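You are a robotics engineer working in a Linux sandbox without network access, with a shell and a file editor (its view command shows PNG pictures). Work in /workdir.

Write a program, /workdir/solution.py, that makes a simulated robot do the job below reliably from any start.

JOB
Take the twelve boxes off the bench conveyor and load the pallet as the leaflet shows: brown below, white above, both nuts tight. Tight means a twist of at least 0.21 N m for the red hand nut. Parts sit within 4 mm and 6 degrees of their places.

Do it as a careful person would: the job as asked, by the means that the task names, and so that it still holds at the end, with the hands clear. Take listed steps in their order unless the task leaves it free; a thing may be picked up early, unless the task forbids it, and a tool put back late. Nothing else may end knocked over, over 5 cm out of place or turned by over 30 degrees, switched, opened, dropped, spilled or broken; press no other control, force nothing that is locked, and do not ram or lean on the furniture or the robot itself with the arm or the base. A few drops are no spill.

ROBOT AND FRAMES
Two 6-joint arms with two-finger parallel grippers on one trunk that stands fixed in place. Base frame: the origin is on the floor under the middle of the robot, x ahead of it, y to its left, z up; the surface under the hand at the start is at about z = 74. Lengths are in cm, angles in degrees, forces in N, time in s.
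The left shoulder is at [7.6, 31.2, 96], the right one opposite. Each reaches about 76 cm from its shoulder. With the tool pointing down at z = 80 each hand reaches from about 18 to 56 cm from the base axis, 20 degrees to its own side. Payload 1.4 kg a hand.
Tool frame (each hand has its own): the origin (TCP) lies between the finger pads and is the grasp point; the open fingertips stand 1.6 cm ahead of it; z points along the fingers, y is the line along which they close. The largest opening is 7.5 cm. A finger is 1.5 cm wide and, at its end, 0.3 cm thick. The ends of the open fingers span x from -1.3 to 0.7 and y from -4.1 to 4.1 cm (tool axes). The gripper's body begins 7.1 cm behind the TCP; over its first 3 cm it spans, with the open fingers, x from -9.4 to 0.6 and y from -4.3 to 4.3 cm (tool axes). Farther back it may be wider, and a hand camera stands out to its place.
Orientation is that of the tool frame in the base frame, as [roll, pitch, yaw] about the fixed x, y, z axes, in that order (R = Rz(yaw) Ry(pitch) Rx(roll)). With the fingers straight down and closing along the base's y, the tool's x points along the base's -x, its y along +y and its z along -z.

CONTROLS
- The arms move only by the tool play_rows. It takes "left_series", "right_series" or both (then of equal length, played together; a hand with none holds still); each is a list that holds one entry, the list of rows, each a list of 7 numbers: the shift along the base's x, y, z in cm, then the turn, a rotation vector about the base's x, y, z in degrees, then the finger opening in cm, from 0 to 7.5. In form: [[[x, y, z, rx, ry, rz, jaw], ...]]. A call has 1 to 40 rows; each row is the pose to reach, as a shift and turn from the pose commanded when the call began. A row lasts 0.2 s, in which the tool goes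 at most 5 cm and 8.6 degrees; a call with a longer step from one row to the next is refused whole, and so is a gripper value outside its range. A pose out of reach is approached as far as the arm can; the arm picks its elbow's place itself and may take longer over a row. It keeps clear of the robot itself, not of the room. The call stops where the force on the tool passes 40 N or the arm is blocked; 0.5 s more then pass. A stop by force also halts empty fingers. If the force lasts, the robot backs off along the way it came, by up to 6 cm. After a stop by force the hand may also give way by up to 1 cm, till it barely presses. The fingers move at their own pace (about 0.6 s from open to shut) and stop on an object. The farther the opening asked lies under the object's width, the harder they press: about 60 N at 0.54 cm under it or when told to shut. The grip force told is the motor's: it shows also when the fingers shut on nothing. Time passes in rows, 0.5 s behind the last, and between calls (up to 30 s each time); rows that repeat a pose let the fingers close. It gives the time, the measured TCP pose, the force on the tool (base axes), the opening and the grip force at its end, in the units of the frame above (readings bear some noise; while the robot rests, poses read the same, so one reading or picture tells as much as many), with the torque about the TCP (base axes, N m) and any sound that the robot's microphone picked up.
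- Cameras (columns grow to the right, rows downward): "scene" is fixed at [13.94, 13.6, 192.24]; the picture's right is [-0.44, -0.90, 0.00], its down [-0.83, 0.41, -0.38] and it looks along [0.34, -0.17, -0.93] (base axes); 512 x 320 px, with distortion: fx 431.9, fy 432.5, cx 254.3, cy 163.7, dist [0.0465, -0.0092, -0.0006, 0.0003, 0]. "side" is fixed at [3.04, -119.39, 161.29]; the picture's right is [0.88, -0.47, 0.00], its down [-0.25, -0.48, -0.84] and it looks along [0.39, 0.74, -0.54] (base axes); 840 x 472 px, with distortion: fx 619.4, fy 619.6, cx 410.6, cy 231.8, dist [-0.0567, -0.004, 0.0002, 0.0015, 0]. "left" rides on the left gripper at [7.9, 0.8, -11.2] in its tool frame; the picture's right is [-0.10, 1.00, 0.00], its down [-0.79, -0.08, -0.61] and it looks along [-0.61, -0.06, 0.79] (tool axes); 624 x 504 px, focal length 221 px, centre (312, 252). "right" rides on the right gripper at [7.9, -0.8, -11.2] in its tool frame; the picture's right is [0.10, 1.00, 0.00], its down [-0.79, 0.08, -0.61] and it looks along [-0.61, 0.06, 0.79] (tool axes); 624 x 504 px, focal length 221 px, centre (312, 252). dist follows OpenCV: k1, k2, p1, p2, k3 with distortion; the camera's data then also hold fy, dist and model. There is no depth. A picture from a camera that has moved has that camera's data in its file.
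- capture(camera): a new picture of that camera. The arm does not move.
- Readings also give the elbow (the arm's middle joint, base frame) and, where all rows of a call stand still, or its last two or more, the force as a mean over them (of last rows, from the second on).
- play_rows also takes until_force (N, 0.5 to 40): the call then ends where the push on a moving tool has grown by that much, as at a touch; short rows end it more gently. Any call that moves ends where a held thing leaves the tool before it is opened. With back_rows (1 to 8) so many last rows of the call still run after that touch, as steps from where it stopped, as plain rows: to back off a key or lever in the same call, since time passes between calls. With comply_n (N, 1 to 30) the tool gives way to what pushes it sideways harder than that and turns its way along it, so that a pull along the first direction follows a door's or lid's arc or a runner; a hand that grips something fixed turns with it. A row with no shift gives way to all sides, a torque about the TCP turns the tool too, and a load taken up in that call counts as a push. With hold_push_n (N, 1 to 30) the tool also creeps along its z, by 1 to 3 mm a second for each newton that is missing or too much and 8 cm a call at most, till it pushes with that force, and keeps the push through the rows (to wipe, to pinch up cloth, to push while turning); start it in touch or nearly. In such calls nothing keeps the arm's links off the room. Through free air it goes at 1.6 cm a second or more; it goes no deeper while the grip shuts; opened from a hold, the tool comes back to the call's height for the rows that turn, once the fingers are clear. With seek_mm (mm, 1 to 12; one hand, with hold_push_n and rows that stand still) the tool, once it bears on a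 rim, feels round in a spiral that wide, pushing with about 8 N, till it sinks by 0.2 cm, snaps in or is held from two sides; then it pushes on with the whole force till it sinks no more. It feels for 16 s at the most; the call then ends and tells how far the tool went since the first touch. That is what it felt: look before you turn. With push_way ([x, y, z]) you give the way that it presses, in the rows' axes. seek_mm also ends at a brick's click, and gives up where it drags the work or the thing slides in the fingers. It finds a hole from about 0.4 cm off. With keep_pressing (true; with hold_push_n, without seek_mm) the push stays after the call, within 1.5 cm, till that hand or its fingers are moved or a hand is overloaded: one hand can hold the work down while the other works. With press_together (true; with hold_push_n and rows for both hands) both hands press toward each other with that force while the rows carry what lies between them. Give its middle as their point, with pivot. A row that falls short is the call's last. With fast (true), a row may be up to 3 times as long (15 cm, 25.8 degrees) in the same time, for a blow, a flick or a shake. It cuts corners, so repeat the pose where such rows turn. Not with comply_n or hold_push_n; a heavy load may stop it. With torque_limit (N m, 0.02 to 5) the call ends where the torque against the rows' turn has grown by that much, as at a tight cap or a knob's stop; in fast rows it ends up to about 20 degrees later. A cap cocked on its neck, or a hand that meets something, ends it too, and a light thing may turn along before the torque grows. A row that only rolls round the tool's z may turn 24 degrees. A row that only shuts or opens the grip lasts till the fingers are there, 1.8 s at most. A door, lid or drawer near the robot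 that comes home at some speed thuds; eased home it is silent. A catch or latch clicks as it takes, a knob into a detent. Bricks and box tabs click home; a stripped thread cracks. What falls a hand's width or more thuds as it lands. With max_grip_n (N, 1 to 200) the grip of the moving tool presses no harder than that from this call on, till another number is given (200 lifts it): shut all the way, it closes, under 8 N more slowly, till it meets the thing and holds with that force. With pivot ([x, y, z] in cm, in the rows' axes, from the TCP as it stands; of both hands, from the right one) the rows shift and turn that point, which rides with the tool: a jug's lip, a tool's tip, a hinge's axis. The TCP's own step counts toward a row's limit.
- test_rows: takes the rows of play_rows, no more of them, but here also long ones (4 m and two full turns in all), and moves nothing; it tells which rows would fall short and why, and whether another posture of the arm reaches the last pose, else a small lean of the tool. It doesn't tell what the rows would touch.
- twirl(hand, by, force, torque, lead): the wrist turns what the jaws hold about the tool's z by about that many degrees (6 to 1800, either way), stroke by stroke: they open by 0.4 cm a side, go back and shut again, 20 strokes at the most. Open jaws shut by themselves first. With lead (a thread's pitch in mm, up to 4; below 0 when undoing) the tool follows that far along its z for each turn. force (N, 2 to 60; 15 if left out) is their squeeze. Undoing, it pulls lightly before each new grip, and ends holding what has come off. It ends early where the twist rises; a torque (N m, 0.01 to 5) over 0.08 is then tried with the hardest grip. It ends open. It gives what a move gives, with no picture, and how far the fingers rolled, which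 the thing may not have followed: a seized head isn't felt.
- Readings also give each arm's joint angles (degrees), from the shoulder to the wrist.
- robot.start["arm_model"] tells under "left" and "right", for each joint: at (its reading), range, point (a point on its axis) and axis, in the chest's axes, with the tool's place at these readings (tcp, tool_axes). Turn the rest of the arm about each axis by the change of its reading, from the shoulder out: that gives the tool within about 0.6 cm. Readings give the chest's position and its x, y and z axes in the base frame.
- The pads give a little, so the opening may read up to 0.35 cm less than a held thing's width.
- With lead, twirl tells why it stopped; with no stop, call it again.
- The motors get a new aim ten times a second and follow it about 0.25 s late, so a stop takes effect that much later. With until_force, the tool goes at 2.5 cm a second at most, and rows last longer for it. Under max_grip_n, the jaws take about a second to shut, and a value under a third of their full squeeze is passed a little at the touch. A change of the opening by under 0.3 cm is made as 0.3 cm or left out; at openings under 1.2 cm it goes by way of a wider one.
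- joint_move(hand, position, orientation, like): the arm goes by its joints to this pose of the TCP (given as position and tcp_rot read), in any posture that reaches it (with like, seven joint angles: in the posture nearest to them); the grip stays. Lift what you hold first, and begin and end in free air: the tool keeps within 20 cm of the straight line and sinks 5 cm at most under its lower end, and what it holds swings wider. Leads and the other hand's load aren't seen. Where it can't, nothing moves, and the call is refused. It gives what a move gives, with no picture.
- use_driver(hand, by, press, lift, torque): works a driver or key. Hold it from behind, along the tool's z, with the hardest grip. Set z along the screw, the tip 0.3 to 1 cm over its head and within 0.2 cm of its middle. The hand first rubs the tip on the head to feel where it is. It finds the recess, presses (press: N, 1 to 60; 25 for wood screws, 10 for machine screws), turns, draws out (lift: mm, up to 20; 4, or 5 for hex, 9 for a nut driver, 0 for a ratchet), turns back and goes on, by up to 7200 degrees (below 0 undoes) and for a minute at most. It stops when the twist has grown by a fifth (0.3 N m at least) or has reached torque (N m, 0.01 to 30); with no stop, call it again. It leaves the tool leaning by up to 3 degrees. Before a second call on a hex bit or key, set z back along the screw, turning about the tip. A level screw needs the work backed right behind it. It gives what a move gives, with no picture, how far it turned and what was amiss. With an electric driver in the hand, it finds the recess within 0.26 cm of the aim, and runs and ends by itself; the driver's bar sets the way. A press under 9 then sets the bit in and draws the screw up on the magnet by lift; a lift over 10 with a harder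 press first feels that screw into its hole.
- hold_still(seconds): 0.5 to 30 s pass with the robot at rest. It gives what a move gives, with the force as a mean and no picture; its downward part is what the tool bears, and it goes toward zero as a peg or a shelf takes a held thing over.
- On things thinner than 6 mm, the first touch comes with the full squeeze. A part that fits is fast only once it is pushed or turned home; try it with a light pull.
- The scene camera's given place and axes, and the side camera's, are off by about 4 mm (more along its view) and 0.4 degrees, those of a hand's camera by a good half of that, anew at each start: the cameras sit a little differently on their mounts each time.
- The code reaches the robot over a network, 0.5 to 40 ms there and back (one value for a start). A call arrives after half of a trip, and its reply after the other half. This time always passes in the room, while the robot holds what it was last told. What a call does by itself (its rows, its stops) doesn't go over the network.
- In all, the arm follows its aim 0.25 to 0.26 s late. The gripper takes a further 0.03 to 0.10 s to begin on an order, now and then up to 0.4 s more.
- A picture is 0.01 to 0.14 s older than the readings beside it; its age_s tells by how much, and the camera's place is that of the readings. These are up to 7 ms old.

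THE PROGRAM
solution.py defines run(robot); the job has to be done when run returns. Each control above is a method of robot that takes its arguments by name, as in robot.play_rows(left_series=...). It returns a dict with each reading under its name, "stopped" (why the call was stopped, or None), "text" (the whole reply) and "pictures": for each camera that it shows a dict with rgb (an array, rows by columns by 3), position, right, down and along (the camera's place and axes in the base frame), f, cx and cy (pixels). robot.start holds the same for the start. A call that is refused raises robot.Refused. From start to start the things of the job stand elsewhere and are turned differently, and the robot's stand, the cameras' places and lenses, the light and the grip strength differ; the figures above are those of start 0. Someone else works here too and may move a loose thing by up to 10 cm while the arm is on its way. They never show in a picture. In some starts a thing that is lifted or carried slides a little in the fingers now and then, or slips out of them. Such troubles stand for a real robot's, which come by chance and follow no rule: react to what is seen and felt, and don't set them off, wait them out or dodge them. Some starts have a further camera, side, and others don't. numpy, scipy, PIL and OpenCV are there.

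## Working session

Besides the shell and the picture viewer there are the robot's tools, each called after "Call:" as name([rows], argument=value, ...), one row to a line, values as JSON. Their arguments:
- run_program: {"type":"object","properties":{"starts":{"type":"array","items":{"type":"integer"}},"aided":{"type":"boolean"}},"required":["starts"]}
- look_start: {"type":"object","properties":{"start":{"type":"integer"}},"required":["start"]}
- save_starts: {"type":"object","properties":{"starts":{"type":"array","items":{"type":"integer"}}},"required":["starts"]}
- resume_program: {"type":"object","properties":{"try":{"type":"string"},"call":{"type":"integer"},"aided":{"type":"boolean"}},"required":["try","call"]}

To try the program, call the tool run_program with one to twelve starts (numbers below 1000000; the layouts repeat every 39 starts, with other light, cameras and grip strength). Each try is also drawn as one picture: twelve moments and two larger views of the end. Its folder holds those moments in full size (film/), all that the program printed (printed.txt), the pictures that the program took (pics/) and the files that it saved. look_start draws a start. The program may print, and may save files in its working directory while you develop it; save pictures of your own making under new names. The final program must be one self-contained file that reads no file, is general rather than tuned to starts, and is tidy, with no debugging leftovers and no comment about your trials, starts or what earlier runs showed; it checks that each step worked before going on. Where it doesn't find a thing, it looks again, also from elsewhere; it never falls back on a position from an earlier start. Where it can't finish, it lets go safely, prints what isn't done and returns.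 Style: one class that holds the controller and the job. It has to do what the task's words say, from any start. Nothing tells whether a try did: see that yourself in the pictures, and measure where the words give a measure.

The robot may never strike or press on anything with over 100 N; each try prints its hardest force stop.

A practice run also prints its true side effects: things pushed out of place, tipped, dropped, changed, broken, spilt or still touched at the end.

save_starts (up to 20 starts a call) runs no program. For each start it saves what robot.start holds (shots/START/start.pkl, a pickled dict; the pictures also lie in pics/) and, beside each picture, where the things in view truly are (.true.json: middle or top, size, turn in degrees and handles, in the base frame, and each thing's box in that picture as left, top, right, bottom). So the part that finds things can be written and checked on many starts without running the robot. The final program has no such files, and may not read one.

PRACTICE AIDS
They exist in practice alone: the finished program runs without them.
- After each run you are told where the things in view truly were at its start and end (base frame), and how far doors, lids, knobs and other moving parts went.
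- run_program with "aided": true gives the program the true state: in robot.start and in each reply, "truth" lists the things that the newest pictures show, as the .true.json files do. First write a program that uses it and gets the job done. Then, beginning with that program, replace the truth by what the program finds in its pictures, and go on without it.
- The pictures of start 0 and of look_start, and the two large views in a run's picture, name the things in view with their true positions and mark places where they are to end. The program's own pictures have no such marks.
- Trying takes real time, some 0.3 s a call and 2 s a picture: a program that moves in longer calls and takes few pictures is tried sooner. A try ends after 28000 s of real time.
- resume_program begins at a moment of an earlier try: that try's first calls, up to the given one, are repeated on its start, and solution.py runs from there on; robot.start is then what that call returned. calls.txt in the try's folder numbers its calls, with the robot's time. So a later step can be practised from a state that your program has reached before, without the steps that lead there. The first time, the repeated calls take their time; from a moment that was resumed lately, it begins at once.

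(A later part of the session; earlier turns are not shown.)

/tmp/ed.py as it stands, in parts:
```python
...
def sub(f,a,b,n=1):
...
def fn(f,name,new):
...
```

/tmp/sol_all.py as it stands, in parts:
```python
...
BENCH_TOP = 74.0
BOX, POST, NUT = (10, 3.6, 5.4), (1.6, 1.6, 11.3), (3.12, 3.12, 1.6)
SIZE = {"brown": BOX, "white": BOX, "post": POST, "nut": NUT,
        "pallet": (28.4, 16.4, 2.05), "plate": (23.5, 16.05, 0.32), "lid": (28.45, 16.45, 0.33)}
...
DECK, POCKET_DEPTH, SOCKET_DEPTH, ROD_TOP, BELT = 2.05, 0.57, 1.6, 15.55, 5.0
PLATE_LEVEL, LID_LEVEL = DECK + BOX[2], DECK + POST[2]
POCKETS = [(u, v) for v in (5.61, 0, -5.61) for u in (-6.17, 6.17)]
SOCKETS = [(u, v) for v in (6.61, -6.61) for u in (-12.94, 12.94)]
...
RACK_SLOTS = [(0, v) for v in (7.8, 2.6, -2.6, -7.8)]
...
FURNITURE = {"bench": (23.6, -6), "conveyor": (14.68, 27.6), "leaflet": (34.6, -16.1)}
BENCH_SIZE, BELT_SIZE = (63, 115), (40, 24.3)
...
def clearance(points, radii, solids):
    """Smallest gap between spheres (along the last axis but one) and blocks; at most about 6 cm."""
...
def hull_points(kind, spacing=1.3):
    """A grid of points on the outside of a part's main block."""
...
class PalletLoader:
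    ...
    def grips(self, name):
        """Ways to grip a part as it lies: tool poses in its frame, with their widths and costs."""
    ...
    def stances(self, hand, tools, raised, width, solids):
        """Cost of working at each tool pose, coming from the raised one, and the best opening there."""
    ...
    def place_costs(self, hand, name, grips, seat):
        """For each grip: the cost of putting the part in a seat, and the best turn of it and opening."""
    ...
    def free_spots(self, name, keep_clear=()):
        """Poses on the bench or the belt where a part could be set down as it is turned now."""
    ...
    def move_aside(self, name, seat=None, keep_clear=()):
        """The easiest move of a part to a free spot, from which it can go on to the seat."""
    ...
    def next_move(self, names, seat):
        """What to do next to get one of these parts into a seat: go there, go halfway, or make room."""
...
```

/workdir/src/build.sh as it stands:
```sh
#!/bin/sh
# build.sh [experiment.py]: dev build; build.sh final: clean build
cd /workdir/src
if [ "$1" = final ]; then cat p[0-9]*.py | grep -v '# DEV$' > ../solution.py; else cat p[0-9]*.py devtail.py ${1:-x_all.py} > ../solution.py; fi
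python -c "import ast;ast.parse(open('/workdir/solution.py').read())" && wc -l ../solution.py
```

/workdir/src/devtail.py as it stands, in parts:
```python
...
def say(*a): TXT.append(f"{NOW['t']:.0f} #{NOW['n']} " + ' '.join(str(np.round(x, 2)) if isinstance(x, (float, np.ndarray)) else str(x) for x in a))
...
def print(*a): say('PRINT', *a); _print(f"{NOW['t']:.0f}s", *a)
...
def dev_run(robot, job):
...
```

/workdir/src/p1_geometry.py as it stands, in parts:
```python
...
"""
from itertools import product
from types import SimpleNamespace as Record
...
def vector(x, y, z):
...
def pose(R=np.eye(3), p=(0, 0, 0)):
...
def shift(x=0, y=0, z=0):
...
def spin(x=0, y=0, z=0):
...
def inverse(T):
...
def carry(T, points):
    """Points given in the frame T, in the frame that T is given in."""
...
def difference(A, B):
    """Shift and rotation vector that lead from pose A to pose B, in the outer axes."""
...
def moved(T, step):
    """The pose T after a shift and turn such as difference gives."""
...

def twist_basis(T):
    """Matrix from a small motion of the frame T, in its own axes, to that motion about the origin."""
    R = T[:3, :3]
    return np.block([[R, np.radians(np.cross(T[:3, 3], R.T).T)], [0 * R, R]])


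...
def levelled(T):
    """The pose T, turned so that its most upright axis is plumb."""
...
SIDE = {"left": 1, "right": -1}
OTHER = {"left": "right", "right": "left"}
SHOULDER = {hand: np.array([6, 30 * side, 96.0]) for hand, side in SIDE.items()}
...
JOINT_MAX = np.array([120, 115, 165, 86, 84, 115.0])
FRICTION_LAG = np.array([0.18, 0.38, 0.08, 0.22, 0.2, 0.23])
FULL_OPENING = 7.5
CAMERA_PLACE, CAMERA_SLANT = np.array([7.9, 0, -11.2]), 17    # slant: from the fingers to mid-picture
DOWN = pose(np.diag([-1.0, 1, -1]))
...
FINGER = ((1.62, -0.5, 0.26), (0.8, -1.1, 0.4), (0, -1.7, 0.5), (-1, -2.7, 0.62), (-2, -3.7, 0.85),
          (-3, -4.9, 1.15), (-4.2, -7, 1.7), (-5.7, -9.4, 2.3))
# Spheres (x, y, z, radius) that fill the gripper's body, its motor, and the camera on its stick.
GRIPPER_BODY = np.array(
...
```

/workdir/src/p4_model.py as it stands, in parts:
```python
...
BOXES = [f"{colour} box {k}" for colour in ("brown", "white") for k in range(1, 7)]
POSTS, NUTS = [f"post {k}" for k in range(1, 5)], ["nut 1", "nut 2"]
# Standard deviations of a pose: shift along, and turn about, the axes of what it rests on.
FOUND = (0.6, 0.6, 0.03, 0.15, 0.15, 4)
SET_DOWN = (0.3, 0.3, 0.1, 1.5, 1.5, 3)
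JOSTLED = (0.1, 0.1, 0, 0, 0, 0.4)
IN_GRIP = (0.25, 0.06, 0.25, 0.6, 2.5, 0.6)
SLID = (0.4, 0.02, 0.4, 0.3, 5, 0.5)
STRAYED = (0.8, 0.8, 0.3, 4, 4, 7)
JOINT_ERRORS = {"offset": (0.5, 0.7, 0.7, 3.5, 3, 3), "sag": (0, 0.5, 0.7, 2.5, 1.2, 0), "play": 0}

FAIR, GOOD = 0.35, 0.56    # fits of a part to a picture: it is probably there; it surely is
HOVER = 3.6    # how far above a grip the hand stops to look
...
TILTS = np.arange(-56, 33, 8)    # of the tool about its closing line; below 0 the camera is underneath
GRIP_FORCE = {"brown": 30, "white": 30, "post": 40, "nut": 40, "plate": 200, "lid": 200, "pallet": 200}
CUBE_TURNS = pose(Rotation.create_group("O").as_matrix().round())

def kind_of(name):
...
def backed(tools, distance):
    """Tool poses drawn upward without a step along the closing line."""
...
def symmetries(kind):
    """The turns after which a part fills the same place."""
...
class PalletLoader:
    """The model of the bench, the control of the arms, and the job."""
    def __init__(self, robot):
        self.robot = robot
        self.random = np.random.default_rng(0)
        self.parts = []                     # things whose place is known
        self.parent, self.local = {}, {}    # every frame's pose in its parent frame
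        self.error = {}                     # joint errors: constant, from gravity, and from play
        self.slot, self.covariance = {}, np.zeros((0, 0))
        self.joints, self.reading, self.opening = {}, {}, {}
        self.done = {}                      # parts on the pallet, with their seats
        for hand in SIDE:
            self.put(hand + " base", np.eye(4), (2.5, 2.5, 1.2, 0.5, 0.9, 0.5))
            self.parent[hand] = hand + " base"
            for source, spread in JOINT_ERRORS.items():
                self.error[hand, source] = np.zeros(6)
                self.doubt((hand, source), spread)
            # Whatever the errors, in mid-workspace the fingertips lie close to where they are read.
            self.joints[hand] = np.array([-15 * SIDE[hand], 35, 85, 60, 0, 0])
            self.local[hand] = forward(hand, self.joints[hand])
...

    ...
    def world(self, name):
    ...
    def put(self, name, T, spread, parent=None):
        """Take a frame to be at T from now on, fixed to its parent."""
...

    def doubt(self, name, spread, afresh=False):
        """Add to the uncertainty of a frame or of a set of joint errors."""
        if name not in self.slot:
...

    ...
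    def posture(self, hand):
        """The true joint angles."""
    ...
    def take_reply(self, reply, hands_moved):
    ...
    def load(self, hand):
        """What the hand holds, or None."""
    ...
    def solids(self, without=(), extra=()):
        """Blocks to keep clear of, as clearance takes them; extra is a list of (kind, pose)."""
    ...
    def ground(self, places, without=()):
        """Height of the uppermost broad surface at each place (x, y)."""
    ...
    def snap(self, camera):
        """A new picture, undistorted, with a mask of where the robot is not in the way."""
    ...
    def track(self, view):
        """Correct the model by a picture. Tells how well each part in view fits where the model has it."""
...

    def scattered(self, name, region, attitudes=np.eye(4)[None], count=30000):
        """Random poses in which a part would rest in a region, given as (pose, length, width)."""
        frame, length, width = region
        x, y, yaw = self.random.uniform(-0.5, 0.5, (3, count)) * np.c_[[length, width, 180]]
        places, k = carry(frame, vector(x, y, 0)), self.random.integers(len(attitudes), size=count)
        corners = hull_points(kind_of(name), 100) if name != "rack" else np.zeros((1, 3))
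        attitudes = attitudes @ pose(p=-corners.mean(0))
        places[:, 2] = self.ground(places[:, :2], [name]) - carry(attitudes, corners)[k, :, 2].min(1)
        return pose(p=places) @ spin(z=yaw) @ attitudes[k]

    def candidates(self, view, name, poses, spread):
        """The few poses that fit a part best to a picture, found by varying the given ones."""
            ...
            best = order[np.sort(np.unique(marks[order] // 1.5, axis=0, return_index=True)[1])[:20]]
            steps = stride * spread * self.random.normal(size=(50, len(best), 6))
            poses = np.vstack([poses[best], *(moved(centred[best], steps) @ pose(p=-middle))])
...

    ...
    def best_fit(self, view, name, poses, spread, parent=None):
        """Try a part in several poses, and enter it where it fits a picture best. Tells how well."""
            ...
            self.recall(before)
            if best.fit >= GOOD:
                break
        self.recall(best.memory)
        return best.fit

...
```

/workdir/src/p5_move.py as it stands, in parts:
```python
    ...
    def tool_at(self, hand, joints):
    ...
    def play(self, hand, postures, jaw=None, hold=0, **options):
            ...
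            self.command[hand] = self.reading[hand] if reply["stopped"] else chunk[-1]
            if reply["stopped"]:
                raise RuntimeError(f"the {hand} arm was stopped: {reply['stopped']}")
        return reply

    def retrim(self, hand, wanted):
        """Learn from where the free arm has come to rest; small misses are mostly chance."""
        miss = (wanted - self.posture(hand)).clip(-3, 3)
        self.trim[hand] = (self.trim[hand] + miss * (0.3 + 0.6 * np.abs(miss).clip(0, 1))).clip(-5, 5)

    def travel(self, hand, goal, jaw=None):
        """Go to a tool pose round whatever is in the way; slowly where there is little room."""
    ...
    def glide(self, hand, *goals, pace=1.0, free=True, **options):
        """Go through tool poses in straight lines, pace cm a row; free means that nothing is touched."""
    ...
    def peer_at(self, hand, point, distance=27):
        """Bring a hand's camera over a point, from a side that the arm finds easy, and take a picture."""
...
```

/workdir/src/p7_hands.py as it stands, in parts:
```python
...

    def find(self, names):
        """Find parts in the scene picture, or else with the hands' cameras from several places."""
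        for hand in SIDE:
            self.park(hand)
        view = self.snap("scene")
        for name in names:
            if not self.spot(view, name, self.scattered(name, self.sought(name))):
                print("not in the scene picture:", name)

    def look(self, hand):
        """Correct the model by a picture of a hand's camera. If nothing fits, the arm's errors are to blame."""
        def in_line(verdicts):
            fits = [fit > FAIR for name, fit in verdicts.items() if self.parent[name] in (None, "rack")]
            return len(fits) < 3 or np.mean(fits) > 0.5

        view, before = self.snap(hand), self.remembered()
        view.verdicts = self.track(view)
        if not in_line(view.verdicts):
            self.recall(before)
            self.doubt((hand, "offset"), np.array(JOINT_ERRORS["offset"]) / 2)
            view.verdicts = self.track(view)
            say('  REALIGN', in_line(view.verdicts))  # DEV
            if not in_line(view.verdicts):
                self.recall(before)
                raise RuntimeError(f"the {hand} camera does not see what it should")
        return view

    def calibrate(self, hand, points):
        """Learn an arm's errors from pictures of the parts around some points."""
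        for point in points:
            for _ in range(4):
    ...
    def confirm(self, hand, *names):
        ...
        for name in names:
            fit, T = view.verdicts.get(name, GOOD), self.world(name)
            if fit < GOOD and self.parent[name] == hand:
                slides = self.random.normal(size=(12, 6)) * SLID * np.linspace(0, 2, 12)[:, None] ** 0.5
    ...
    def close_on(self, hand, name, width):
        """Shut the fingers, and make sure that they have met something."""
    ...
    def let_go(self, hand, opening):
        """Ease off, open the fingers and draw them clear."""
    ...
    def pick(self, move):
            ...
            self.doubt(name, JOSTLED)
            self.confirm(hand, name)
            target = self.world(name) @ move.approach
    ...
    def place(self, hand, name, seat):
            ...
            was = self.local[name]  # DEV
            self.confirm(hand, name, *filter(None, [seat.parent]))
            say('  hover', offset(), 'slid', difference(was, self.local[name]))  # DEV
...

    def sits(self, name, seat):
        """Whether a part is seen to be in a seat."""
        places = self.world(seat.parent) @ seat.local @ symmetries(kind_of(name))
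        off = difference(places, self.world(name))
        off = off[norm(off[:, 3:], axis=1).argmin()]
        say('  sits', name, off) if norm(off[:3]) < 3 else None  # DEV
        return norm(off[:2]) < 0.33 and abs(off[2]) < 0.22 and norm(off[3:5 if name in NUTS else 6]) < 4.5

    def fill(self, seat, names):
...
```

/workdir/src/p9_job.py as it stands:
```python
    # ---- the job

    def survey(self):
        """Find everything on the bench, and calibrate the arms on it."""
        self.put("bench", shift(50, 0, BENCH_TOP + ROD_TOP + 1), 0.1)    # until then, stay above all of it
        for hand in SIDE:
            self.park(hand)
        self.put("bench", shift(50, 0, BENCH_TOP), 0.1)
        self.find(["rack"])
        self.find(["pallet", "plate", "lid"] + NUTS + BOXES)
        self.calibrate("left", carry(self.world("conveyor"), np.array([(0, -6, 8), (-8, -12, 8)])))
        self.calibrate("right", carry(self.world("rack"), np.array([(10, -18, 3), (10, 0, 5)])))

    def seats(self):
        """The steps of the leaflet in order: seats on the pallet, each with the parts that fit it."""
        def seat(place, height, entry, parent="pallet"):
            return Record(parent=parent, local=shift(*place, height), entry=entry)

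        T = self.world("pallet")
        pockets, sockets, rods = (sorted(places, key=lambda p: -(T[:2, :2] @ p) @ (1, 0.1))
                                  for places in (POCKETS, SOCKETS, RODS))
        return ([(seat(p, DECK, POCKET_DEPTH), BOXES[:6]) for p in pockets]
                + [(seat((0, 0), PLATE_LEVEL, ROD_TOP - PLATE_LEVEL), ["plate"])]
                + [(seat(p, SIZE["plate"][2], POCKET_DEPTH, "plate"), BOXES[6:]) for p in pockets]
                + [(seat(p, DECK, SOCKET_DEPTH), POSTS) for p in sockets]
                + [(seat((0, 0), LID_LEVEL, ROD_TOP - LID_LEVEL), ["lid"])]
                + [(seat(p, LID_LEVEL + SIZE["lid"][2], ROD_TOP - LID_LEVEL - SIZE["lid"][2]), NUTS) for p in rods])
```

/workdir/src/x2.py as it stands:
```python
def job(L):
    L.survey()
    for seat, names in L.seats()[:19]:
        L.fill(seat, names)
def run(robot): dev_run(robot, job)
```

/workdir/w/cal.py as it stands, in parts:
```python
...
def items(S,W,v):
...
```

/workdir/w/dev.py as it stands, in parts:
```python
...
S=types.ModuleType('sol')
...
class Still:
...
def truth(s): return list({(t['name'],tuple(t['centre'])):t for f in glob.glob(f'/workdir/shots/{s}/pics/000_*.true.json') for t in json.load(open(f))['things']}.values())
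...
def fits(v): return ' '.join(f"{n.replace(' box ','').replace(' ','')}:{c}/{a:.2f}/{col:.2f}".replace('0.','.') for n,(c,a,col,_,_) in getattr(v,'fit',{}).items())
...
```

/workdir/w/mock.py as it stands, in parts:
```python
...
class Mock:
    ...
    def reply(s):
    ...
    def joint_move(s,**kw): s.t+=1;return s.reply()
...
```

```bash
cd /workdir/w; cat t6.py; ls ../shots | tr '\n' ' '; python - <<'E'
from dev import *
for s in range(39):
    try: t=truth(s)
    except Exception as e: continue
    p=[x for x in t if 'pallet' in x['name']];po=[x['centre'] for x in t if 'post' in x['name']]
    if s==0: print(p)
    if p and po: print(s,np.round(p[0]['centre'][:2],0),[v for k,v in p[0].items() if 'turn' in k or 'yaw' in k],round(p[0]['centre'][0]-po[0][0],1),end=' | ')
E
```

```text
from dev import *
S.say=lambda *a:0
def base(x0=37.3,y0=16):
    L=PalletLoader(Still(pickle.load(open('../shots/0/start.pkl','rb'))));T=shift(x0+1.7,y0-21.5,74);L.put('rack',T,.1)
    for f,p in FURNITURE.items(): L.put(f,T@shift(*p),.1,'rack')
    for n,p in zip(POSTS,RACK_SLOTS): L.put(n,T@shift(*p,.45),.1,'rack')
    return L
if __name__=='__main__':
  for x,y,yaw in [(45,-6,0),(48,-6,0),(51,-6,0),(51,-6,-12),(51,-10,0),(51,-10,-12),(51,-10,12),(54,-10,0),(48,-15,0),(51,-15,0),(54,-15,0),(51,-20,0),(51,-25,0),(54,-25,0),(57,-20,0)]:
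    L=base(min(37.3,x-13),y+25);L.put('pallet',shift(x,y,74)@spin(z=yaw-90),.1);out=[];t=time.time()
    for seat,names in L.seats():
        n=[a for a in names if a not in L.done][0];L.put(n,shift(0,90,74),.1);g=L.grips(n)
        if n in NUTS: g=Record(tools=g.tools[:12],width=g.width[:12],cost=g.cost[:12])
        c=[(L.place_costs(h,n,g,seat)[0]+g.cost).min() for h in SIDE];out.append(('L' if c[0]<c[1] else 'R')+'%.0f'%min(c))
        L.put(n,L.world('pallet')@seat.local,.1,'pallet');L.done[n]=seat
    print(x,y,yaw,*out[:6],'|',out[6],'|',*out[7:13],'|',*out[13:17],'|',*out[17:],round(time.time()-t,1))
0 1 10 11 12 13 14 15 16 17 18 19 2 20 21 22 23 24 25 26 27 28 29 3 30 31 32 33 34 35 36 37 38 4 5 6 7 8 9 [{'name': 'transit pallet', 'centre': [58.9, -7.2, 81.8], 'size': [28.4, 16.4, 15.6], 'yaw': -77.0, 'tilt': 0, 'foot_top_z': [74.0, 89.5], 'box': [0, 268, 124, 374]}]
0 [59. -7.] [-77.0] 19.9 | 1 [ 48. -24.] [-90.0] 19.5 | 2 [ 60. -15.] [-91.0] 20.5 | 3 [56. -8.] [112.0] 17.0 | 4 [ 45. -15.] [-85.0] 21.4 | 5 [ 48. -13.] [-81.0] 18.8 | 6 [46. -6.] [-90.0] 22.3 | 7 [ 58. -15.] [-102.0] 19.2 | 8 [ 50. -12.] [-74.0] 20.8 | 9 [ 45. -18.] [-78.0] 16.0 | 10 [ 54. -15.] [-85.0] 19.6 | 11 [57. -5.] [-88.0] 22.7 | 12 [54. -8.] [-85.0] 20.1 | 13 [ 60. -14.] [-99.0] 20.6 | 14 [ 57. -10.] [-91.0] 17.7 | 15 [54. -4.] [-90.0] 19.5 | 16 [ 56. -20.] [-84.0] 22.4 | 17 [55. -9.] [-92.0] 20.8 | 18 [ 53. -19.] [-90.0] 24.2 | 19 [ 61. -20.] [-86.0] 22.2 | 20 [45. -8.] [-93.0] 20.7 | 21 [ 53. -18.] [90.0] 13.9 | 22 [ 50. -10.] [-86.0] 21.3 | 23 [ 53. -23.] [-77.0] 19.3 | 24 [ 51. -17.] [-101.0] 21.6 | 25 [ 52. -10.] [-91.0] 23.3 | 26 [62. -6.] [-89.0] 22.5 | 27 [ 44. -10.] [-74.0] 20.5 | 28 [ 48. -19.] [-93.0] 18.5 | 29 [ 52. -16.] [-91.0] 17.7 | 30 [ 54. -24.] [-86.0] 20.1 | 31 [ 50.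 -19.] [-100.0] 21.0 | 32 [ 50. -14.] [-81.0] 21.0 | 33 [ 56. -25.] [-84.0] 22.2 | 34 [ 55. -15.] [-97.0] 21.1 | 35 [ 55. -19.] [-91.0] 21.0 | 36 [ 43. -24.] [-81.0] 18.9 | 37 [ 52. -11.] [-87.0] 18.0 | 38 [ 59. -18.] [-83.0] 19.7 | 
```

```bash
cd /workdir/w; python - <<'E'
from ed import *
sub('p4_model.py','''POSTS, NUTS = [f"post {k}" for k in range(1, 5)], ["nut 1", "nut 2"]
''','''POSTS, NUTS = [f"post {k}" for k in range(1, 5)], ["nut 1", "nut 2"]
MOVABLE = ["pallet", "plate", "lid"] + NUTS + BOXES + POSTS
''')
sub('p4_model.py','''STRAYED = (0.8, 0.8, 0.3, 4, 4, 7)
''','''STRAYED = (0.8, 0.8, 0.3, 4, 4, 7)
HAULED = (1.2, 1.2, 0, 0, 0, 6)
''')
sub('p4_model.py','''"lid": 200, "pallet": 200}
''','''"lid": 200, "pallet": 40}
EASY_REACH = 50    # a pallet that stands farther ahead is drawn up for loading
TRIM_LIMIT = np.array([5, 5, 5, 15, 15, 8])    # how far each soft joint may be aimed past its goal
# Where each hand's camera looks, as seen from the post rack: the first two to calibrate, all to search.
LOOKOUTS = {"right": [(12, -6, 3), (10, -22, 3), (4, -40, 0), (26, -42, 0), (0, 0, 3)],
            "left": [(10, 10, 6), (8, 22, 8), (26, 28, 8), (14, 44, 3)]}
''')
sub('p4_model.py','''        self.done = {}                      # parts on the pallet, with their seats
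''','''        self.stowed = []                    # parts that have been loaded and checked
        self.drawn_up = 0                   # how far the pallet has been drawn toward the robot
''')
sub('p4_model.py','''    def doubt(self, name, spread, afresh=False):
''','''    def forget(self, name):
        """Take a part to be missing; its last pose is kept as a hint for the search."""
        self.put(name, self.world(name), STRAYED)
        self.parts.remove(name)

    def doubt(self, name, spread, afresh=False):
''')
fn('p4_model.py','scattered','''
    def scattered(self, name, region, attitudes=np.eye(4)[None], count=30000):
        """Random poses in which a part would rest in a region, given as (pose, length, width)."""
        frame, length, width = region
        x, y, yaw = self.random.uniform(-0.5, 0.5, (3, count)) * np.c_[[length, width, 360]]
        size = np.array(SIZE.get(kind_of(name), (0, 0, 0)))
        middles = pose(p=carry(frame, vector(x, y, 0))) @ spin(z=yaw) @ self.random.choice(attitudes, count)
        supports = carry(middles, self.random.uniform(-0.4, 0.4, (count, 1, 3)) * size)[:, 0]
        middles[:, 2, 3] = self.ground(supports[:, :2], [name]) + np.abs(middles[:, 2, :3]) @ size / 2
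        return middles @ shift(z=-size[2] / 2)
''')
sub('p4_model.py','''            steps = stride * spread * self''','''            steps = stride * np.array(spread) * self''')
fn('p4_model.py','spot','''
    def search(self, view, name):
        """Search a picture for a part, and enter it in the model if it is there. Tells how well it fits."""
        bench = self.world("bench"), *BENCH_SIZE
        if name not in self.local:
            region = (self.world("conveyor"), *BELT_SIZE) if name in BOXES else bench
            poses = self.scattered(name, (shift(40), 70, 140) if name == "rack" else region)
            poses = [T @ spin(z=180 * (T[0, 0] < 0)) for T in self.candidates(view, name, poses, FOUND)]
            return self.best_fit(view, name, poses, FOUND)
        fit, last = 0, self.world(name)
        nearby, as_it_was = (pose(p=last[:3, 3]), 24, 24), pose(levelled(last)[None, :3, :3])
        tumbled = spin(x=[0, 90, 0], y=[0, 0, 90])[:3 if name in BOXES + POSTS else 1]
        for region, attitudes, spread in ((nearby, as_it_was, FOUND), (bench, tumbled, FOUND), (nearby, tumbled, STRAYED)):
            poses = [self.world(name)] * (name in self.parts or name == "pallet")
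            for T in self.candidates(view, name, self.scattered(name, region, attitudes), spread):
                poses.append(nearest(T @ symmetries(kind_of(name)), last))
                if name in BOXES and T[2, 2] < 0.5:    # only the tape tells its top from its bottom
                    poses.append(T @ shift(z=BOX[2]) @ spin(x=180))
            fit = self.best_fit(view, name, poses, spread) or fit
            if fit > CLEAR:
                break
        return fit
''')
sub('p4_model.py','''            if best.fit >= GOOD:
                break
''','''            if best.fit >= GOOD and T[2, 2] > 0.5:
                break
''')
sub('p4_model.py','''FAIR, GOOD = 0.35, 0.56    # fits of a part to a picture: it is probably there; it surely is''','''FAIR, CLEAR, GOOD = 0.35, 0.45, 0.56    # fits of a part to a picture: it may be there, it is, it is just so''')
sub('p1_geometry.py','''def twist_basis(T):''','''def nearest(poses, T):
    """Of several poses, the one that is turned most like T."""
    return poses[norm(difference(poses, T)[:, 3:], axis=1).argmin()]


def twist_basis(T):''')
sub('p5_move.py','''            if reply["stopped"]:
                raise RuntimeError(f"the {hand} arm was stopped: {reply['stopped']}")
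''','''            if reply["stopped"]:
                raise RuntimeError(f"the {hand} arm was stopped: {reply['stopped']}")
            if self.load(hand) and self.opening[hand] < EMPTY:
                raise RuntimeError(f"{self.load(hand)} has slipped out")
''')
sub('p1_geometry.py','''FULL_OPENING = 7.5
''','''FULL_OPENING, EMPTY = 7.5, 0.7    # fingers that shut farther than EMPTY hold nothing
''')
sub('p5_move.py','''        miss = (wanted - self.posture(hand)).clip(-3, 3)
        self.trim[hand] = (self.trim[hand] + miss * (0.3 + 0.6 * np.abs(miss).clip(0, 1))).clip(-5, 5)
''','''        miss = (wanted - self.posture(hand)).clip(-3, 3)
        trim = self.trim[hand] + miss * (0.3 + 0.6 * np.abs(miss).clip(0, 1))
        self.trim[hand] = trim.clip(-TRIM_LIMIT, TRIM_LIMIT)
''')
fn('p7_hands.py','sought','''
    def search_views(self):
        """Pictures to search in: from above with the arms away, then from one lookout after another."""
        for hand in SIDE:
            self.park(hand)
        yield self.snap("scene")
        for hand in SIDE:
            for point in carry(self.world("bench") @ inverse(shift(*FURNITURE["bench"])), np.array(LOOKOUTS[hand])):
                with suppress(RuntimeError):
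                    view = self.peer_at(hand, point)
                    yield self.snap("scene")
                    yield view
''')
fn('p7_hands.py','find','''
    def find(self, names):
        """Find those of these parts whose place is not known."""
        views = self.search_views()
        while missing := [name for name in names if name not in self.parts]:
            view = next(views, None)
            if view is None:
                raise RuntimeError("not found: " + ", ".join(missing))
            for name in missing:
                fit = self.search(view, name)  # DEV
                say('  search', view.frame, name, fit, self.world(name)[:3, 2:].T.ravel() if fit else '') if len(missing) < 17 or not fit else None; continue  # DEV
                self.search(view, name)

    def examine(self, *names):
        """Take a close look at these parts, and make sure where they are."""
        point = np.mean([carry(self.world(name), hull_points(kind_of(name))).mean(0) for name in names], 0)
        hand = min(SIDE, key=lambda hand: norm(point - SHOULDER[hand]))
        self.confirm(self.peer_at(hand, point), *names)

    def take_stock(self):
        """Check from above that the loose parts are where the model has them, and find the others."""
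        loose = [name for name in MOVABLE if name not in self.stowed]
        for name, fit in self.track(next(self.search_views())).items():
            if name in loose and fit < FAIR:
                self.forget(name)
        lost = [name for name in loose if name not in self.parts]
        self.find(lost)
        for name in lost:
            self.examine(name)
''')
fn('p7_hands.py','calibrate','')
fn('p7_hands.py','confirm','''
    def confirm(self, view, *names):
        """Make sure by a hand camera's picture where these parts are, and whatever lies loose beside the hand."""
        hand = self.parent[view.frame]
        beside = [name for name in view.verdicts if name in MOVABLE and name not in names and not self.parent[name]
                  and norm(self.world(name)[:2, 3] - self.world(hand)[:2, 3]) < 12 and view.verdicts[name] < FAIR]
        say('  look', {n: np.round(view.fit[n][:3], 2).tolist() for n in names if n in view.fit}, 'bad', [n for n in view.verdicts if view.verdicts[n] < FAIR])  # DEV
        for name in [*names, *beside]:
            fit, T = view.verdicts.get(name, GOOD), self.world(name)
            if fit < GOOD and self.parent[name] == hand:
                slides = self.random.normal(size=(12, 6)) * SLID * np.linspace(0, 2, 12)[:, None] ** 0.5
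                poses = self.world(hand) @ moved(np.eye(4), slides) @ self.local[name]
                fit = self.best_fit(view, name, poses, SLID, hand)
            elif fit < CLEAR:
                fit = self.search(view, name)
            say('  REFIT', name, fit, difference(T, self.world(name))) if fit != view.verdicts.get(name, GOOD) else None  # DEV
            if fit < FAIR and name in names:
                if self.parent[name] != hand:
                    self.forget(name)
                raise RuntimeError(f"{name} is not where it was")
'''.replace("fit, T = view.verdicts.get(name, GOOD), self.world(name)\n","fit = view.verdicts.get(name, GOOD)\n            T = self.world(name)  # DEV\n"))
fn('p7_hands.py','pick','''
    def come_over(self, hand, name, approach, opening):
        """Hover over a part and look. Tells whether the part lies as it did when the approach was planned."""
        self.park(OTHER[hand])
        planned = self.world(name) @ approach
        self.travel(hand, backed(planned, HOVER), opening)
        self.doubt(name, JOSTLED)
        self.confirm(self.look(hand), name)
        return norm(difference(planned, self.world(name) @ approach) * (1, 1, 1, 0.15, 0.15, 0.15)) < 1

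    def reach_down(self, hand, target):
        """Lower the hovering hand, and make sure that nothing was in its way."""
        self.glide(hand, backed(target, HOVER - 0.5), target)
        say('  at grip', difference(target, self.world(hand)))  # DEV
        if norm(difference(target, self.world(hand))[:3]) > 0.3:
            self.glide(hand, target)
        if norm(difference(target, self.world(hand))[:3]) > 0.7:
            raise RuntimeError(f"something is in the way of the {hand} fingers")

    def pick(self, move):
        """Take up the part over which the hand hovers, and see how it sits in the fingers."""
        hand, name = move.hand, move.name
        target = self.world(name) @ move.approach
        self.reach_down(hand, target)
        self.close_on(hand, name, move.width)
        as_it_stood = inverse(self.world(hand)) @ self.world(name)
        # Closing squares the part with the fingers and centres it between them.
        miss = difference(np.eye(4), inverse(target) @ self.world(hand)) * (1, 0, 1, 0, 1, 0)
        self.put(name, self.world(hand) @ inverse(move.grip @ moved(np.eye(4), miss)), IN_GRIP, hand)
        self.glide(hand, backed(target, HOVER), hold=1)
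        if self.opening[hand] > move.width + 0.3:
            self.put(name, self.world(hand) @ as_it_stood, STRAYED, hand)
        was = self.local[name]  # DEV
        self.confirm(self.look(hand), name)
        say('  lifted', self.opening[hand], 'in hand', difference(was, self.local[name]), 'trim', self.trim[hand])  # DEV
''')
sub('p7_hands.py','self.confirm(hand, name, *filter','self.confirm(self.look(hand), name, *filter')
sub('p7_hands.py','self.confirm(hand, name)','self.confirm(self.look(hand), name)')
fn('p7_hands.py','sits','''
    def sits(self, name, seat):
        """Whether a part is seen to be in a seat."""
        T = self.world(name)
        off = difference(nearest(self.world(seat.parent) @ seat.local @ symmetries(kind_of(name)), T), T)
        self.off = off if norm(off[:3]) < 3 else getattr(self, 'off', None)  # DEV
        return norm(off[:2]) < 0.36 and abs(off[2]) < 0.25 and norm(off[3:5 if name in NUTS else 6]) < 5
''')
fn('p7_hands.py','fill','''
    # ---- getting out of trouble

    def put_down(self, hand):
        """Set what a hand holds on a free spot nearby."""
        name = self.load(hand)
        tools = self.free_spots(name) @ inverse(self.local[name])
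        cost, opening = self.stances(hand, tools, shift(z=HOVER) @ tools, np.full(len(tools), self.opening[hand]),
                                     self.solids([name]))
        if not np.isfinite(cost).any():
            raise RuntimeError(f"there is no room to put {name} down")
        k = (cost + norm(tools[:, :3, 3] - self.world(hand)[:3, 3], axis=1) / 5).argmin()
        self.travel(hand, shift(z=HOVER) @ tools[k])
        self.glide(hand, shift(z=-1) @ tools[k], pace=0.5, free=False)
        self.let_go(hand, opening[k])
        self.doubt(name, STRAYED)

    def withdraw(self, hand):
        """Get a hand out of whatever it was doing, empty it and park it."""
        self.trim[hand] = np.zeros(6)
        if self.load(hand) and self.opening[hand] < EMPTY:
            self.forget(self.load(hand))
        if not self.load(hand) and not self.jaw[hand]:
            self.let_go(hand, self.opening[hand] + 1)
        for _ in range(4):
            if self.gaps(hand, self.posture(hand), self.opening[hand], self.solids([hand])) < 2:
                with suppress(RuntimeError):
                    self.glide(hand, shift(z=3) @ self.world(hand))
        if self.load(hand):
            self.put_down(hand)
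        self.park(hand)

    def stand_clear(self):
        self.take_reply(self.robot.hold_still(seconds=1), [])
        for hand in SIDE:
            if not self.parked(hand):
                self.withdraw(hand)
''')
fn('p5_move.py','park','''
    def parked(self, hand):
        return np.abs(self.posture(hand) - REST[hand]).max() < 10

    def park(self, hand):
        """Put an arm beside the trunk. A move by joints makes its commanded pose known again."""
        if not self.parked(hand):
            self.travel(hand, self.tool_at(hand, REST[hand]))
            angles = Rotation.from_matrix(self.command[hand][:3, :3]).as_euler("xyz", degrees=True)
            self.take_reply(self.robot.joint_move(hand=hand, position=self.command[hand][:3, 3].tolist(),
                                                  orientation=angles.tolist()), [hand])
            self.trim[hand] = np.zeros(6)
''')
sub('p1_geometry.py','''FRICTION_LAG =''','''REST = {hand: np.array([92 * side, -15, 100, 75, 0, 0]) for hand, side in SIDE.items()}
FRICTION_LAG =''')
open('/workdir/src/p8_pallet.py','w').write('''
    # ---- shifting the pallet

    def haul(self, holds, width, distance):
        """Slide the pallet ahead by a distance. holds are tool poses on it; with no width, shut fingers push."""
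        T, options = self.world("pallet"), []
        for hand in SIDE:
            cost, opening = (holds[:, 2, 2] + 1) * (40 if width else -12), FULL_OPENING
            for P in (T, shift(distance) @ T):
                effort, room = self.stances(hand, P @ holds, backed(P @ holds, HOVER), np.full(len(holds), width),
                                            self.solids(["pallet"], [("pallet", P)]) if width or P is not T else self.solids())
                cost, opening = cost + effort, np.minimum(opening, room)
            options.append((cost.min(), hand, cost.argmin(), opening[cost.argmin()]))
        cost, hand, k, opening = min(options)
        say('HAUL', hand, distance, 'cost', cost, holds[k][:3, 3], holds[k][:3, 2], holds[k][:3, 1], opening)  # DEV
        if np.isinf(cost):
            raise RuntimeError("no arm can get at the pallet")
        if not self.come_over(hand, "pallet", holds[k], opening if width else 0):
            return
        start = self.world("pallet") @ holds[k]
        self.reach_down(hand, start)
        if width:
            self.close_on(hand, "pallet", width)
        self.doubt("pallet", HAULED)
        for share in [*np.linspace(0, 1, int(abs(distance)) + 2)[1:], 1, 1]:    # each step takes up what the joints gave
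            before = self.world(hand)
            self.glide(hand, shift(share * distance) @ start, pace=2)
            self.local["pallet"] = shift(*difference(before, self.world(hand))[:2]) @ self.local["pallet"]
            say('  haul', share * distance, difference(start, self.world(hand)), 'trim', self.trim[hand], self.opening[hand])  # DEV
        self.trim[hand] = np.zeros(6)
        self.let_go(hand, opening)
        self.take_stock()
        say('  hauled', difference(T, self.world("pallet")))  # DEV

    def draw_up_pallet(self):
        """Draw the empty pallet toward the robot by a corner socket, if it stands too far off for loading."""
        holds = np.array([shift(*socket, DECK + 0.7) @ spin(z=yaw) @ spin(x=pitch) @ spin(y=tilt) @ FINGERTIPS_DOWN
                          for socket, yaw, pitch, tilt in product(SOCKETS, (0, 180), range(-36, 37, 4), TILTS[5:10])])
        for _ in range(6):
            T = self.world("pallet")
            way = shift(-np.arange(0, max(T[0, 3] - EASY_REACH, 0.1), 0.25)) @ T
            gaps = clearance(carry(way, hull_points("pallet")), 0, self.solids(["pallet", "bench"] + NUTS))
            way = way[np.minimum.accumulate(gaps) >= min(gaps[0] - 0.1, 1.5)]
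            if T[0, 3] - way[-1, 0, 3] < 2:
                return
            lane = [("pallet", shift(0, y) @ P) for P in (T, shift(-3) @ way[-1]) for y in (-2, 2)]
            for name in NUTS:
                if clearance(carry(self.world(name), hull_points("nut")), 0, self.solids(self.parts, lane)) < 0.5:
                    self.carry_out(self.move_aside(name, keep_clear=lane))
                    break
            else:
                self.haul(holds, 2.6, way[-1, 0, 3] - T[0, 3])

    def push_back_pallet(self):
        """Push the loaded pallet back to where it stood, by the end of its middle runner."""
        holds = np.array([spin(z=side) @ shift(-SIZE["pallet"][1] / 2 - 0.9, 0, 1.3) @ spin(z=yaw) @ spin(y=-lean)
                          @ spin(z=roll) @ FINGERTIPS_DOWN for side, yaw, lean, roll in
                          product((-90, 90), range(-30, 31, 15), range(30, 61, 5), range(-90, 91, 30))])
        for _ in range(5):
            distance = self.home[0, 3] - self.world("pallet")[0, 3]
            if distance < 2.5:
                return
            self.haul(holds, 0, distance + 0.9)
        raise RuntimeError("the pallet does not slide back")
''')
sub('p1_geometry.py','''# Spheres (x, y, z, radius)''','''FINGERTIPS_DOWN = DOWN @ shift(z=-FINGER[0][0])
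# Spheres (x, y, z, radius)''')
sub('p4_model.py','''        self.drawn_up = 0                   # how far the pallet has been drawn toward the robot
''','''        self.home = None                    # where the pallet was found
''')
open('/workdir/src/p9_job.py','w').write('''
    # ---- the job

    def survey(self):
        """Find everything on the bench, and learn the arms' errors from pictures of it."""
        if "rack" not in self.parts:
            self.put("bench", shift(50, 0, BENCH_TOP + ROD_TOP + 1), 0.1)    # stay above whatever may stand there
            for hand in SIDE:
                self.park(hand)
            self.put("bench", shift(54, -18, BENCH_TOP), 0.1)
            self.find(["rack"])
        self.find(MOVABLE)
        for hand in SIDE:
            for point in carry(self.world("rack"), np.array(LOOKOUTS[hand][:2])):
                self.peer_at(hand, point)
        self.home = self.world("pallet")

    def seats(self, parent, places, height, entry):
        """Seats on the pallet or the plate, the farthest first. entry is the height at which their guides begin."""
        T = self.world(parent)
        return [Record(parent=parent, local=shift(*place, height), entry=entry)
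                for place in sorted(places, key=lambda place: -(T[:2, :2] @ place) @ (1, 0.1))]

    def carry_out(self, move):
        """Make a planned move, unless a closer look shows that the part lies otherwise."""
        if np.isinf(move.cost):
            raise RuntimeError("a part is in the way and cannot be moved")
        say('MOVE', move.hand, move.name, self.world(move.name)[:2, 3], '->', move.seat.parent, move.seat.local[:2, 3], 'cost', move.cost, 'grip', move.grip[:3, 3], move.grip[:3, 2], 'pitch', norm(difference(move.grip, move.approach)[3:]), 'open', move.opening)  # DEV
        if self.come_over(move.hand, move.name, move.approach, move.opening) and not self.sits(move.name, move.seat):
            self.pick(move)
            self.place(move.hand, move.name, move.seat)
            say('  sits', self.sits(move.name, move.seat), self.off)  # DEV

    def stow(self, names, *where):
        """Carry out a step of the leaflet: bring these parts into their seats, and look them over."""
        checked = False
        for _ in range(3 * len(names) + 6):
            seats = self.seats(*where)
            sitting = np.array([[self.sits(name, seat) for seat in seats] for name in names])
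            loose = [name for name, row in zip(names, sitting) if not row.any()]
            if loose:
                on_pallet = [name for name in loose if self.over_pallet(name)]
                self.carry_out(self.next_move(on_pallet or loose, seats[sitting.any(0).argmin()]))
            elif not checked:
                for name in names:
                    self.put(name, self.world(name), SET_DOWN, seats[0].parent)
                self.examine(*names)
            else:
                self.stowed += names
                return
            checked = not loose
        raise RuntimeError(f"a {kind_of(names[0])} part does not stay in its seat")

    def over_pallet(self, name):
        points = carry(inverse(self.world("pallet")) @ self.world(name), hull_points(kind_of(name)))
        return (np.abs(points[:, :2]) < np.array(SIZE["pallet"][:2]) / 2).all(1).any()

    def persist(self, step, *arguments):
        """Carry out a step. After trouble, stand clear, look at everything and go on. Tells whether it worked."""
        for attempt in range(8):
            try:
                if attempt:
                    self.stand_clear()
                if attempt and self.home is not None:
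                    self.take_stock()
                step(*arguments)
                return True
            except (RuntimeError, self.robot.Refused) as trouble:
                print("Trouble:", trouble)
        return False

    def steps(self):
        return [("survey the bench", self.survey),
                ("bring the pallet within reach", self.draw_up_pallet),
                ("load the brown boxes", self.stow, BOXES[:6], "pallet", POCKETS, DECK, POCKET_DEPTH),
                ("lay the plate on", self.stow, ["plate"], "pallet", [(0, 0)], PLATE_LEVEL, ROD_TOP - PLATE_LEVEL),
                ("load the white boxes", self.stow, BOXES[6:], "plate", POCKETS, SIZE["plate"][2], POCKET_DEPTH),
                ("set the corner posts", self.stow, POSTS, "pallet", SOCKETS, DECK, SOCKET_DEPTH),
                ("lay the lid on", self.stow, ["lid"], "pallet", [(0, 0)], LID_LEVEL, ROD_TOP - LID_LEVEL),
                ("put the pallet back", self.push_back_pallet),
                ("clear the hands", self.stand_clear)]

    def work(self, steps):
        while steps and self.persist(*steps[0][1:]):
            say('DONE', steps[0][0])  # DEV
            del steps[0]
        if steps:
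            print("Not done:", "; ".join(step[0] for step in steps))
            with suppress(RuntimeError, self.robot.Refused):
                self.stand_clear()


def run(robot):
    loader = PalletLoader(robot)
    loader.work(loader.steps())
''')
sub('p1_geometry.py','from itertools import product','from contextlib import suppress\nfrom itertools import product')
open('/workdir/src/x2.py','w').write('''def job(L):
    L.work(L.steps()[:7]); L.snap('scene')
def run(robot): dev_run(robot, job)
''')
E
cat > t6.py <<'E'
from dev import *
S.say=lambda *a:0
def base(x0=37.3,y0=16):
    L=PalletLoader(Still(pickle.load(open('../shots/0/start.pkl','rb'))));T=shift(x0+1.7,y0-21.5,74);L.put('rack',T,.1)
    for f,p in FURNITURE.items(): L.put(f,T@shift(*p),.1,'rack')
    for n,p in zip(POSTS,RACK_SLOTS): L.put(n,T@shift(*p,.45),.1,'rack')
    return L
if __name__=='__main__':
  for x0,x,y,yaw in [(22.3,44,-10,16),(27.3,45,-18,12),(32.3,47,-8,0),(32.3,48,-4,0),(32.3,50,-4,0),(32.3,52,-4,0),(32.3,50,-24,0),(37.3,50,-6,0),(37.3,52,-6,0),(37.3,52,-7,13),(37.3,54,-8,22),(37.3,52,-15,-12),(37.3,50,-20,0),(37.3,52,-20,0)]:
    L=base(x0,y+25);L.put('pallet',shift(x,y,74)@spin(z=yaw-90),.1);out=[];t=time.time()
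    for st in L.steps()[2:7]:
      for n,seat in zip(st[2],L.seats(*st[3:])):
        L.put(n,shift(0,90,74),.1);g=L.grips(n)
        c=[(L.place_costs(h,n,g,seat)[0]+g.cost).min() for h in SIDE];out.append(('L' if c[0]<c[1] else 'R')+'%.0f'%min(c))
        L.put(n,L.world(seat.parent)@seat.local,.1,seat.parent)
      out.append('|')
    print(x0,x,y,yaw,*out,round(time.time()-t,1))
E
python t6.py
```

```text
22.3 44 -10 16 R1 R2 R2 R2 R2 R2 | R1 | R1 R1 R2 R2 R2 R2 | R3 L3 R1 R1 | R1 | 5.9
27.3 45 -18 12 R1 R1 R2 R2 R2 R2 | R1 | R1 R1 R2 R2 R2 R2 | R2 L3 R1 R1 | R1 | 6.0
32.3 47 -8 0 L2 R1 R3 R3 R2 R3 | R1 | R2 R1 R3 R2 R2 R2 | L3 R1 R3 R1 | R1 | 4.6
32.3 48 -4 0 L2 R1 R3 R3 R3 R4 | R1 | L3 R1 L3 R3 L3 R2 | L2 R2 L2 R1 | R2 | 4.2
32.3 50 -4 0 L3 R1 R4 R3 L4 R4 | R2 | L3 R2 L4 R3 L3 R2 | L3 R3 L2 R1 | R2 | 3.7
32.3 52 -4 0 L5 R2 L4 R3 L4 R3 | R2 | L6 R3 L5 R3 L3 R2 | L14 R13 L2 R1 | R2 | 3.1
32.3 50 -24 0 R2 R1 R2 R2 R2 R2 | R1 | R1 R2 R3 R2 R2 R2 | R13 R13 R1 R1 | R1 | 4.8
37.3 50 -6 0 L3 R1 R3 R3 R8 R3 | R2 | L4 R1 L4 R3 L3 R2 | L4 R3 L3 R1 | R2 | 4.1
37.3 52 -6 0 L7 R2 R4 R3 L4 R3 | R2 | L6 R3 L5 R3 L3 R2 | L14 R13 L3 R1 | R2 | 3.4
37.3 52 -7 13 R16 L2 R3 R4 R2 R5 | R2 | L10 L3 R4 L4 R2 R3 | R14 L3 R1 L3 | L4 | 3.5
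37.3 54 -8 22 Rinf L2 R8 L4 R2 R4 | R2 | L11 L3 L12 L4 R3 R3 | R15 L3 R2 R2 | L4 | 2.8
37.3 52 -15 -12 R15 R1 R3 R3 R3 R4 | R1 | R4 R1 R4 R3 R3 R2 | L20 R2 L2 R1 | R2 | 3.3
37.3 50 -20 0 R4 R1 R2 R2 R8 R3 | R1 | R2 R1 R3 R2 R2 R2 | R14 R13 R1 R1 | R1 | 4.7
37.3 52 -20 0 R10 R1 R3 R2 R2 R2 | R1 | R6 R7 R3 R3 R2 R2 | R14 R13 R1 R1 | R1 | 3.9
```

```bash
cd /workdir/src; sed -i 's/^EASY_REACH = 50 /EASY_REACH = 49 /' p4_model.py; ./build.sh x2.py; python -m pyflakes ../solution.py 2>&1 | head; cd ../w; cat > t18.py <<'E'
# plan the haul for every layout from the truth
from dev import *
from t6 import base
class Stop(Exception): pass
def say(*a):
    if a[0]=='HAUL': out.append(f"{a[1][0]} d{a[2]:.1f} c{a[4]:.0f} z{a[6]}");L.d=a[2];raise Stop
S.say=say
for s in map(int,sys.argv[1:]):
    t=truth(s);p=[x for x in t if 'pallet' in x['name']][0];po=max([x['centre'] for x in t if 'post' in x['name']],key=lambda c:c[1])
    L=base(po[0]-1.7,po[1]-7.8+21.5);L.put('pallet',shift(*p['centre'][:2],74)@spin(z=p['yaw']),.1);L.home=L.world('pallet');out=[];L.d=0
    for n in NUTS: L.put(n,shift(0,90,74),.1)
    try: L.draw_up_pallet()
    except Stop: pass
    L.local['pallet']=shift(L.d)@L.local['pallet']
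    for st in L.steps()[2:7]:
      cs=[]
      for n,seat in zip(st[2],L.seats(*st[3:])):
        L.put(n,shift(0,90,74),.1);g=L.grips(n)
        cs.append(min((L.place_costs(h,n,g,seat)[0]+g.cost).min() for h in SIDE))
        L.put(n,L.world(seat.parent)@seat.local,.1,seat.parent)
      out.append('%.0f'%max(cs))
    try: L.push_back_pallet()
    except Stop: pass
    print(s,round(L.world('pallet')[0,3]),*out)
E
python t18.py 0 2 3 7 11 13 14 19 21 26 38 33
```

```text
1692 ../solution.py
python3.13: No module named pyflakes
0 51 r d-8.0 c3 z[ 0.    0.21 -0.98] 16 1 10 14 3 r d8.9 c11 z[-0.25  0.43 -0.87]
2 50 r d-9.0 c3 z[ 0.    0.21 -0.98] 10 1 3 14 1 r d9.9 c17 z[ 0.    0.5  -0.87]
3 53 r d-2.8 c3 z[ 0.   -0.14 -0.99] 29 2 10 15 4 r d3.6 c2 z[ 0.   -0.82 -0.57]
7 52 r d-6.2 c3 z[-0.14  0.14 -0.98] 15 1 4 20 2 r d7.2 c8 z[ 0.    0.64 -0.77]
11 49 r d-7.5 c2 z[ 0.    0.14 -0.99] 3 2 3 3 2 r d8.4 c5 z[-0.21  0.79 -0.57]
13 52 r d-7.8 c3 z[-0.14  0.14 -0.98] 15 1 4 20 2 r d8.7 c8 z[ 0.    0.64 -0.77]
14 50 r d-6.2 c3 z[-0.14  0.14 -0.98] 8 1 5 6 2 l d7.2 cinf z[-0.25 -0.43 -0.87]
19 51 r d-9.8 c3 z[ 0.    0.21 -0.98] 8 1 7 13 2 r d10.7 c10 z[ 0.    0.57 -0.82]
21 50 r d-2.5 c3 z[-0.   -0.21 -0.98] 9 1 3 14 1 l d3.4 cinf z[-0.25 -0.43 -0.87]
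26 51 r d-10.8 c3 z[-0.14  0.14 -0.98] 5 2 4 13 2 r d11.7 c17 z[ 0.    0.5  -0.87]
38 51 r d-7.2 c3 z[ 0.    0.21 -0.98] 9 1 8 13 2 r d8.2 c9 z[ 0.    0.57 -0.82]
33 49 r d-7.0 c3 z[ 0.    0.14 -0.99] 2 1 2 11 1 r d7.9 c5 z[ 0.21  0.79 -0.57]
```

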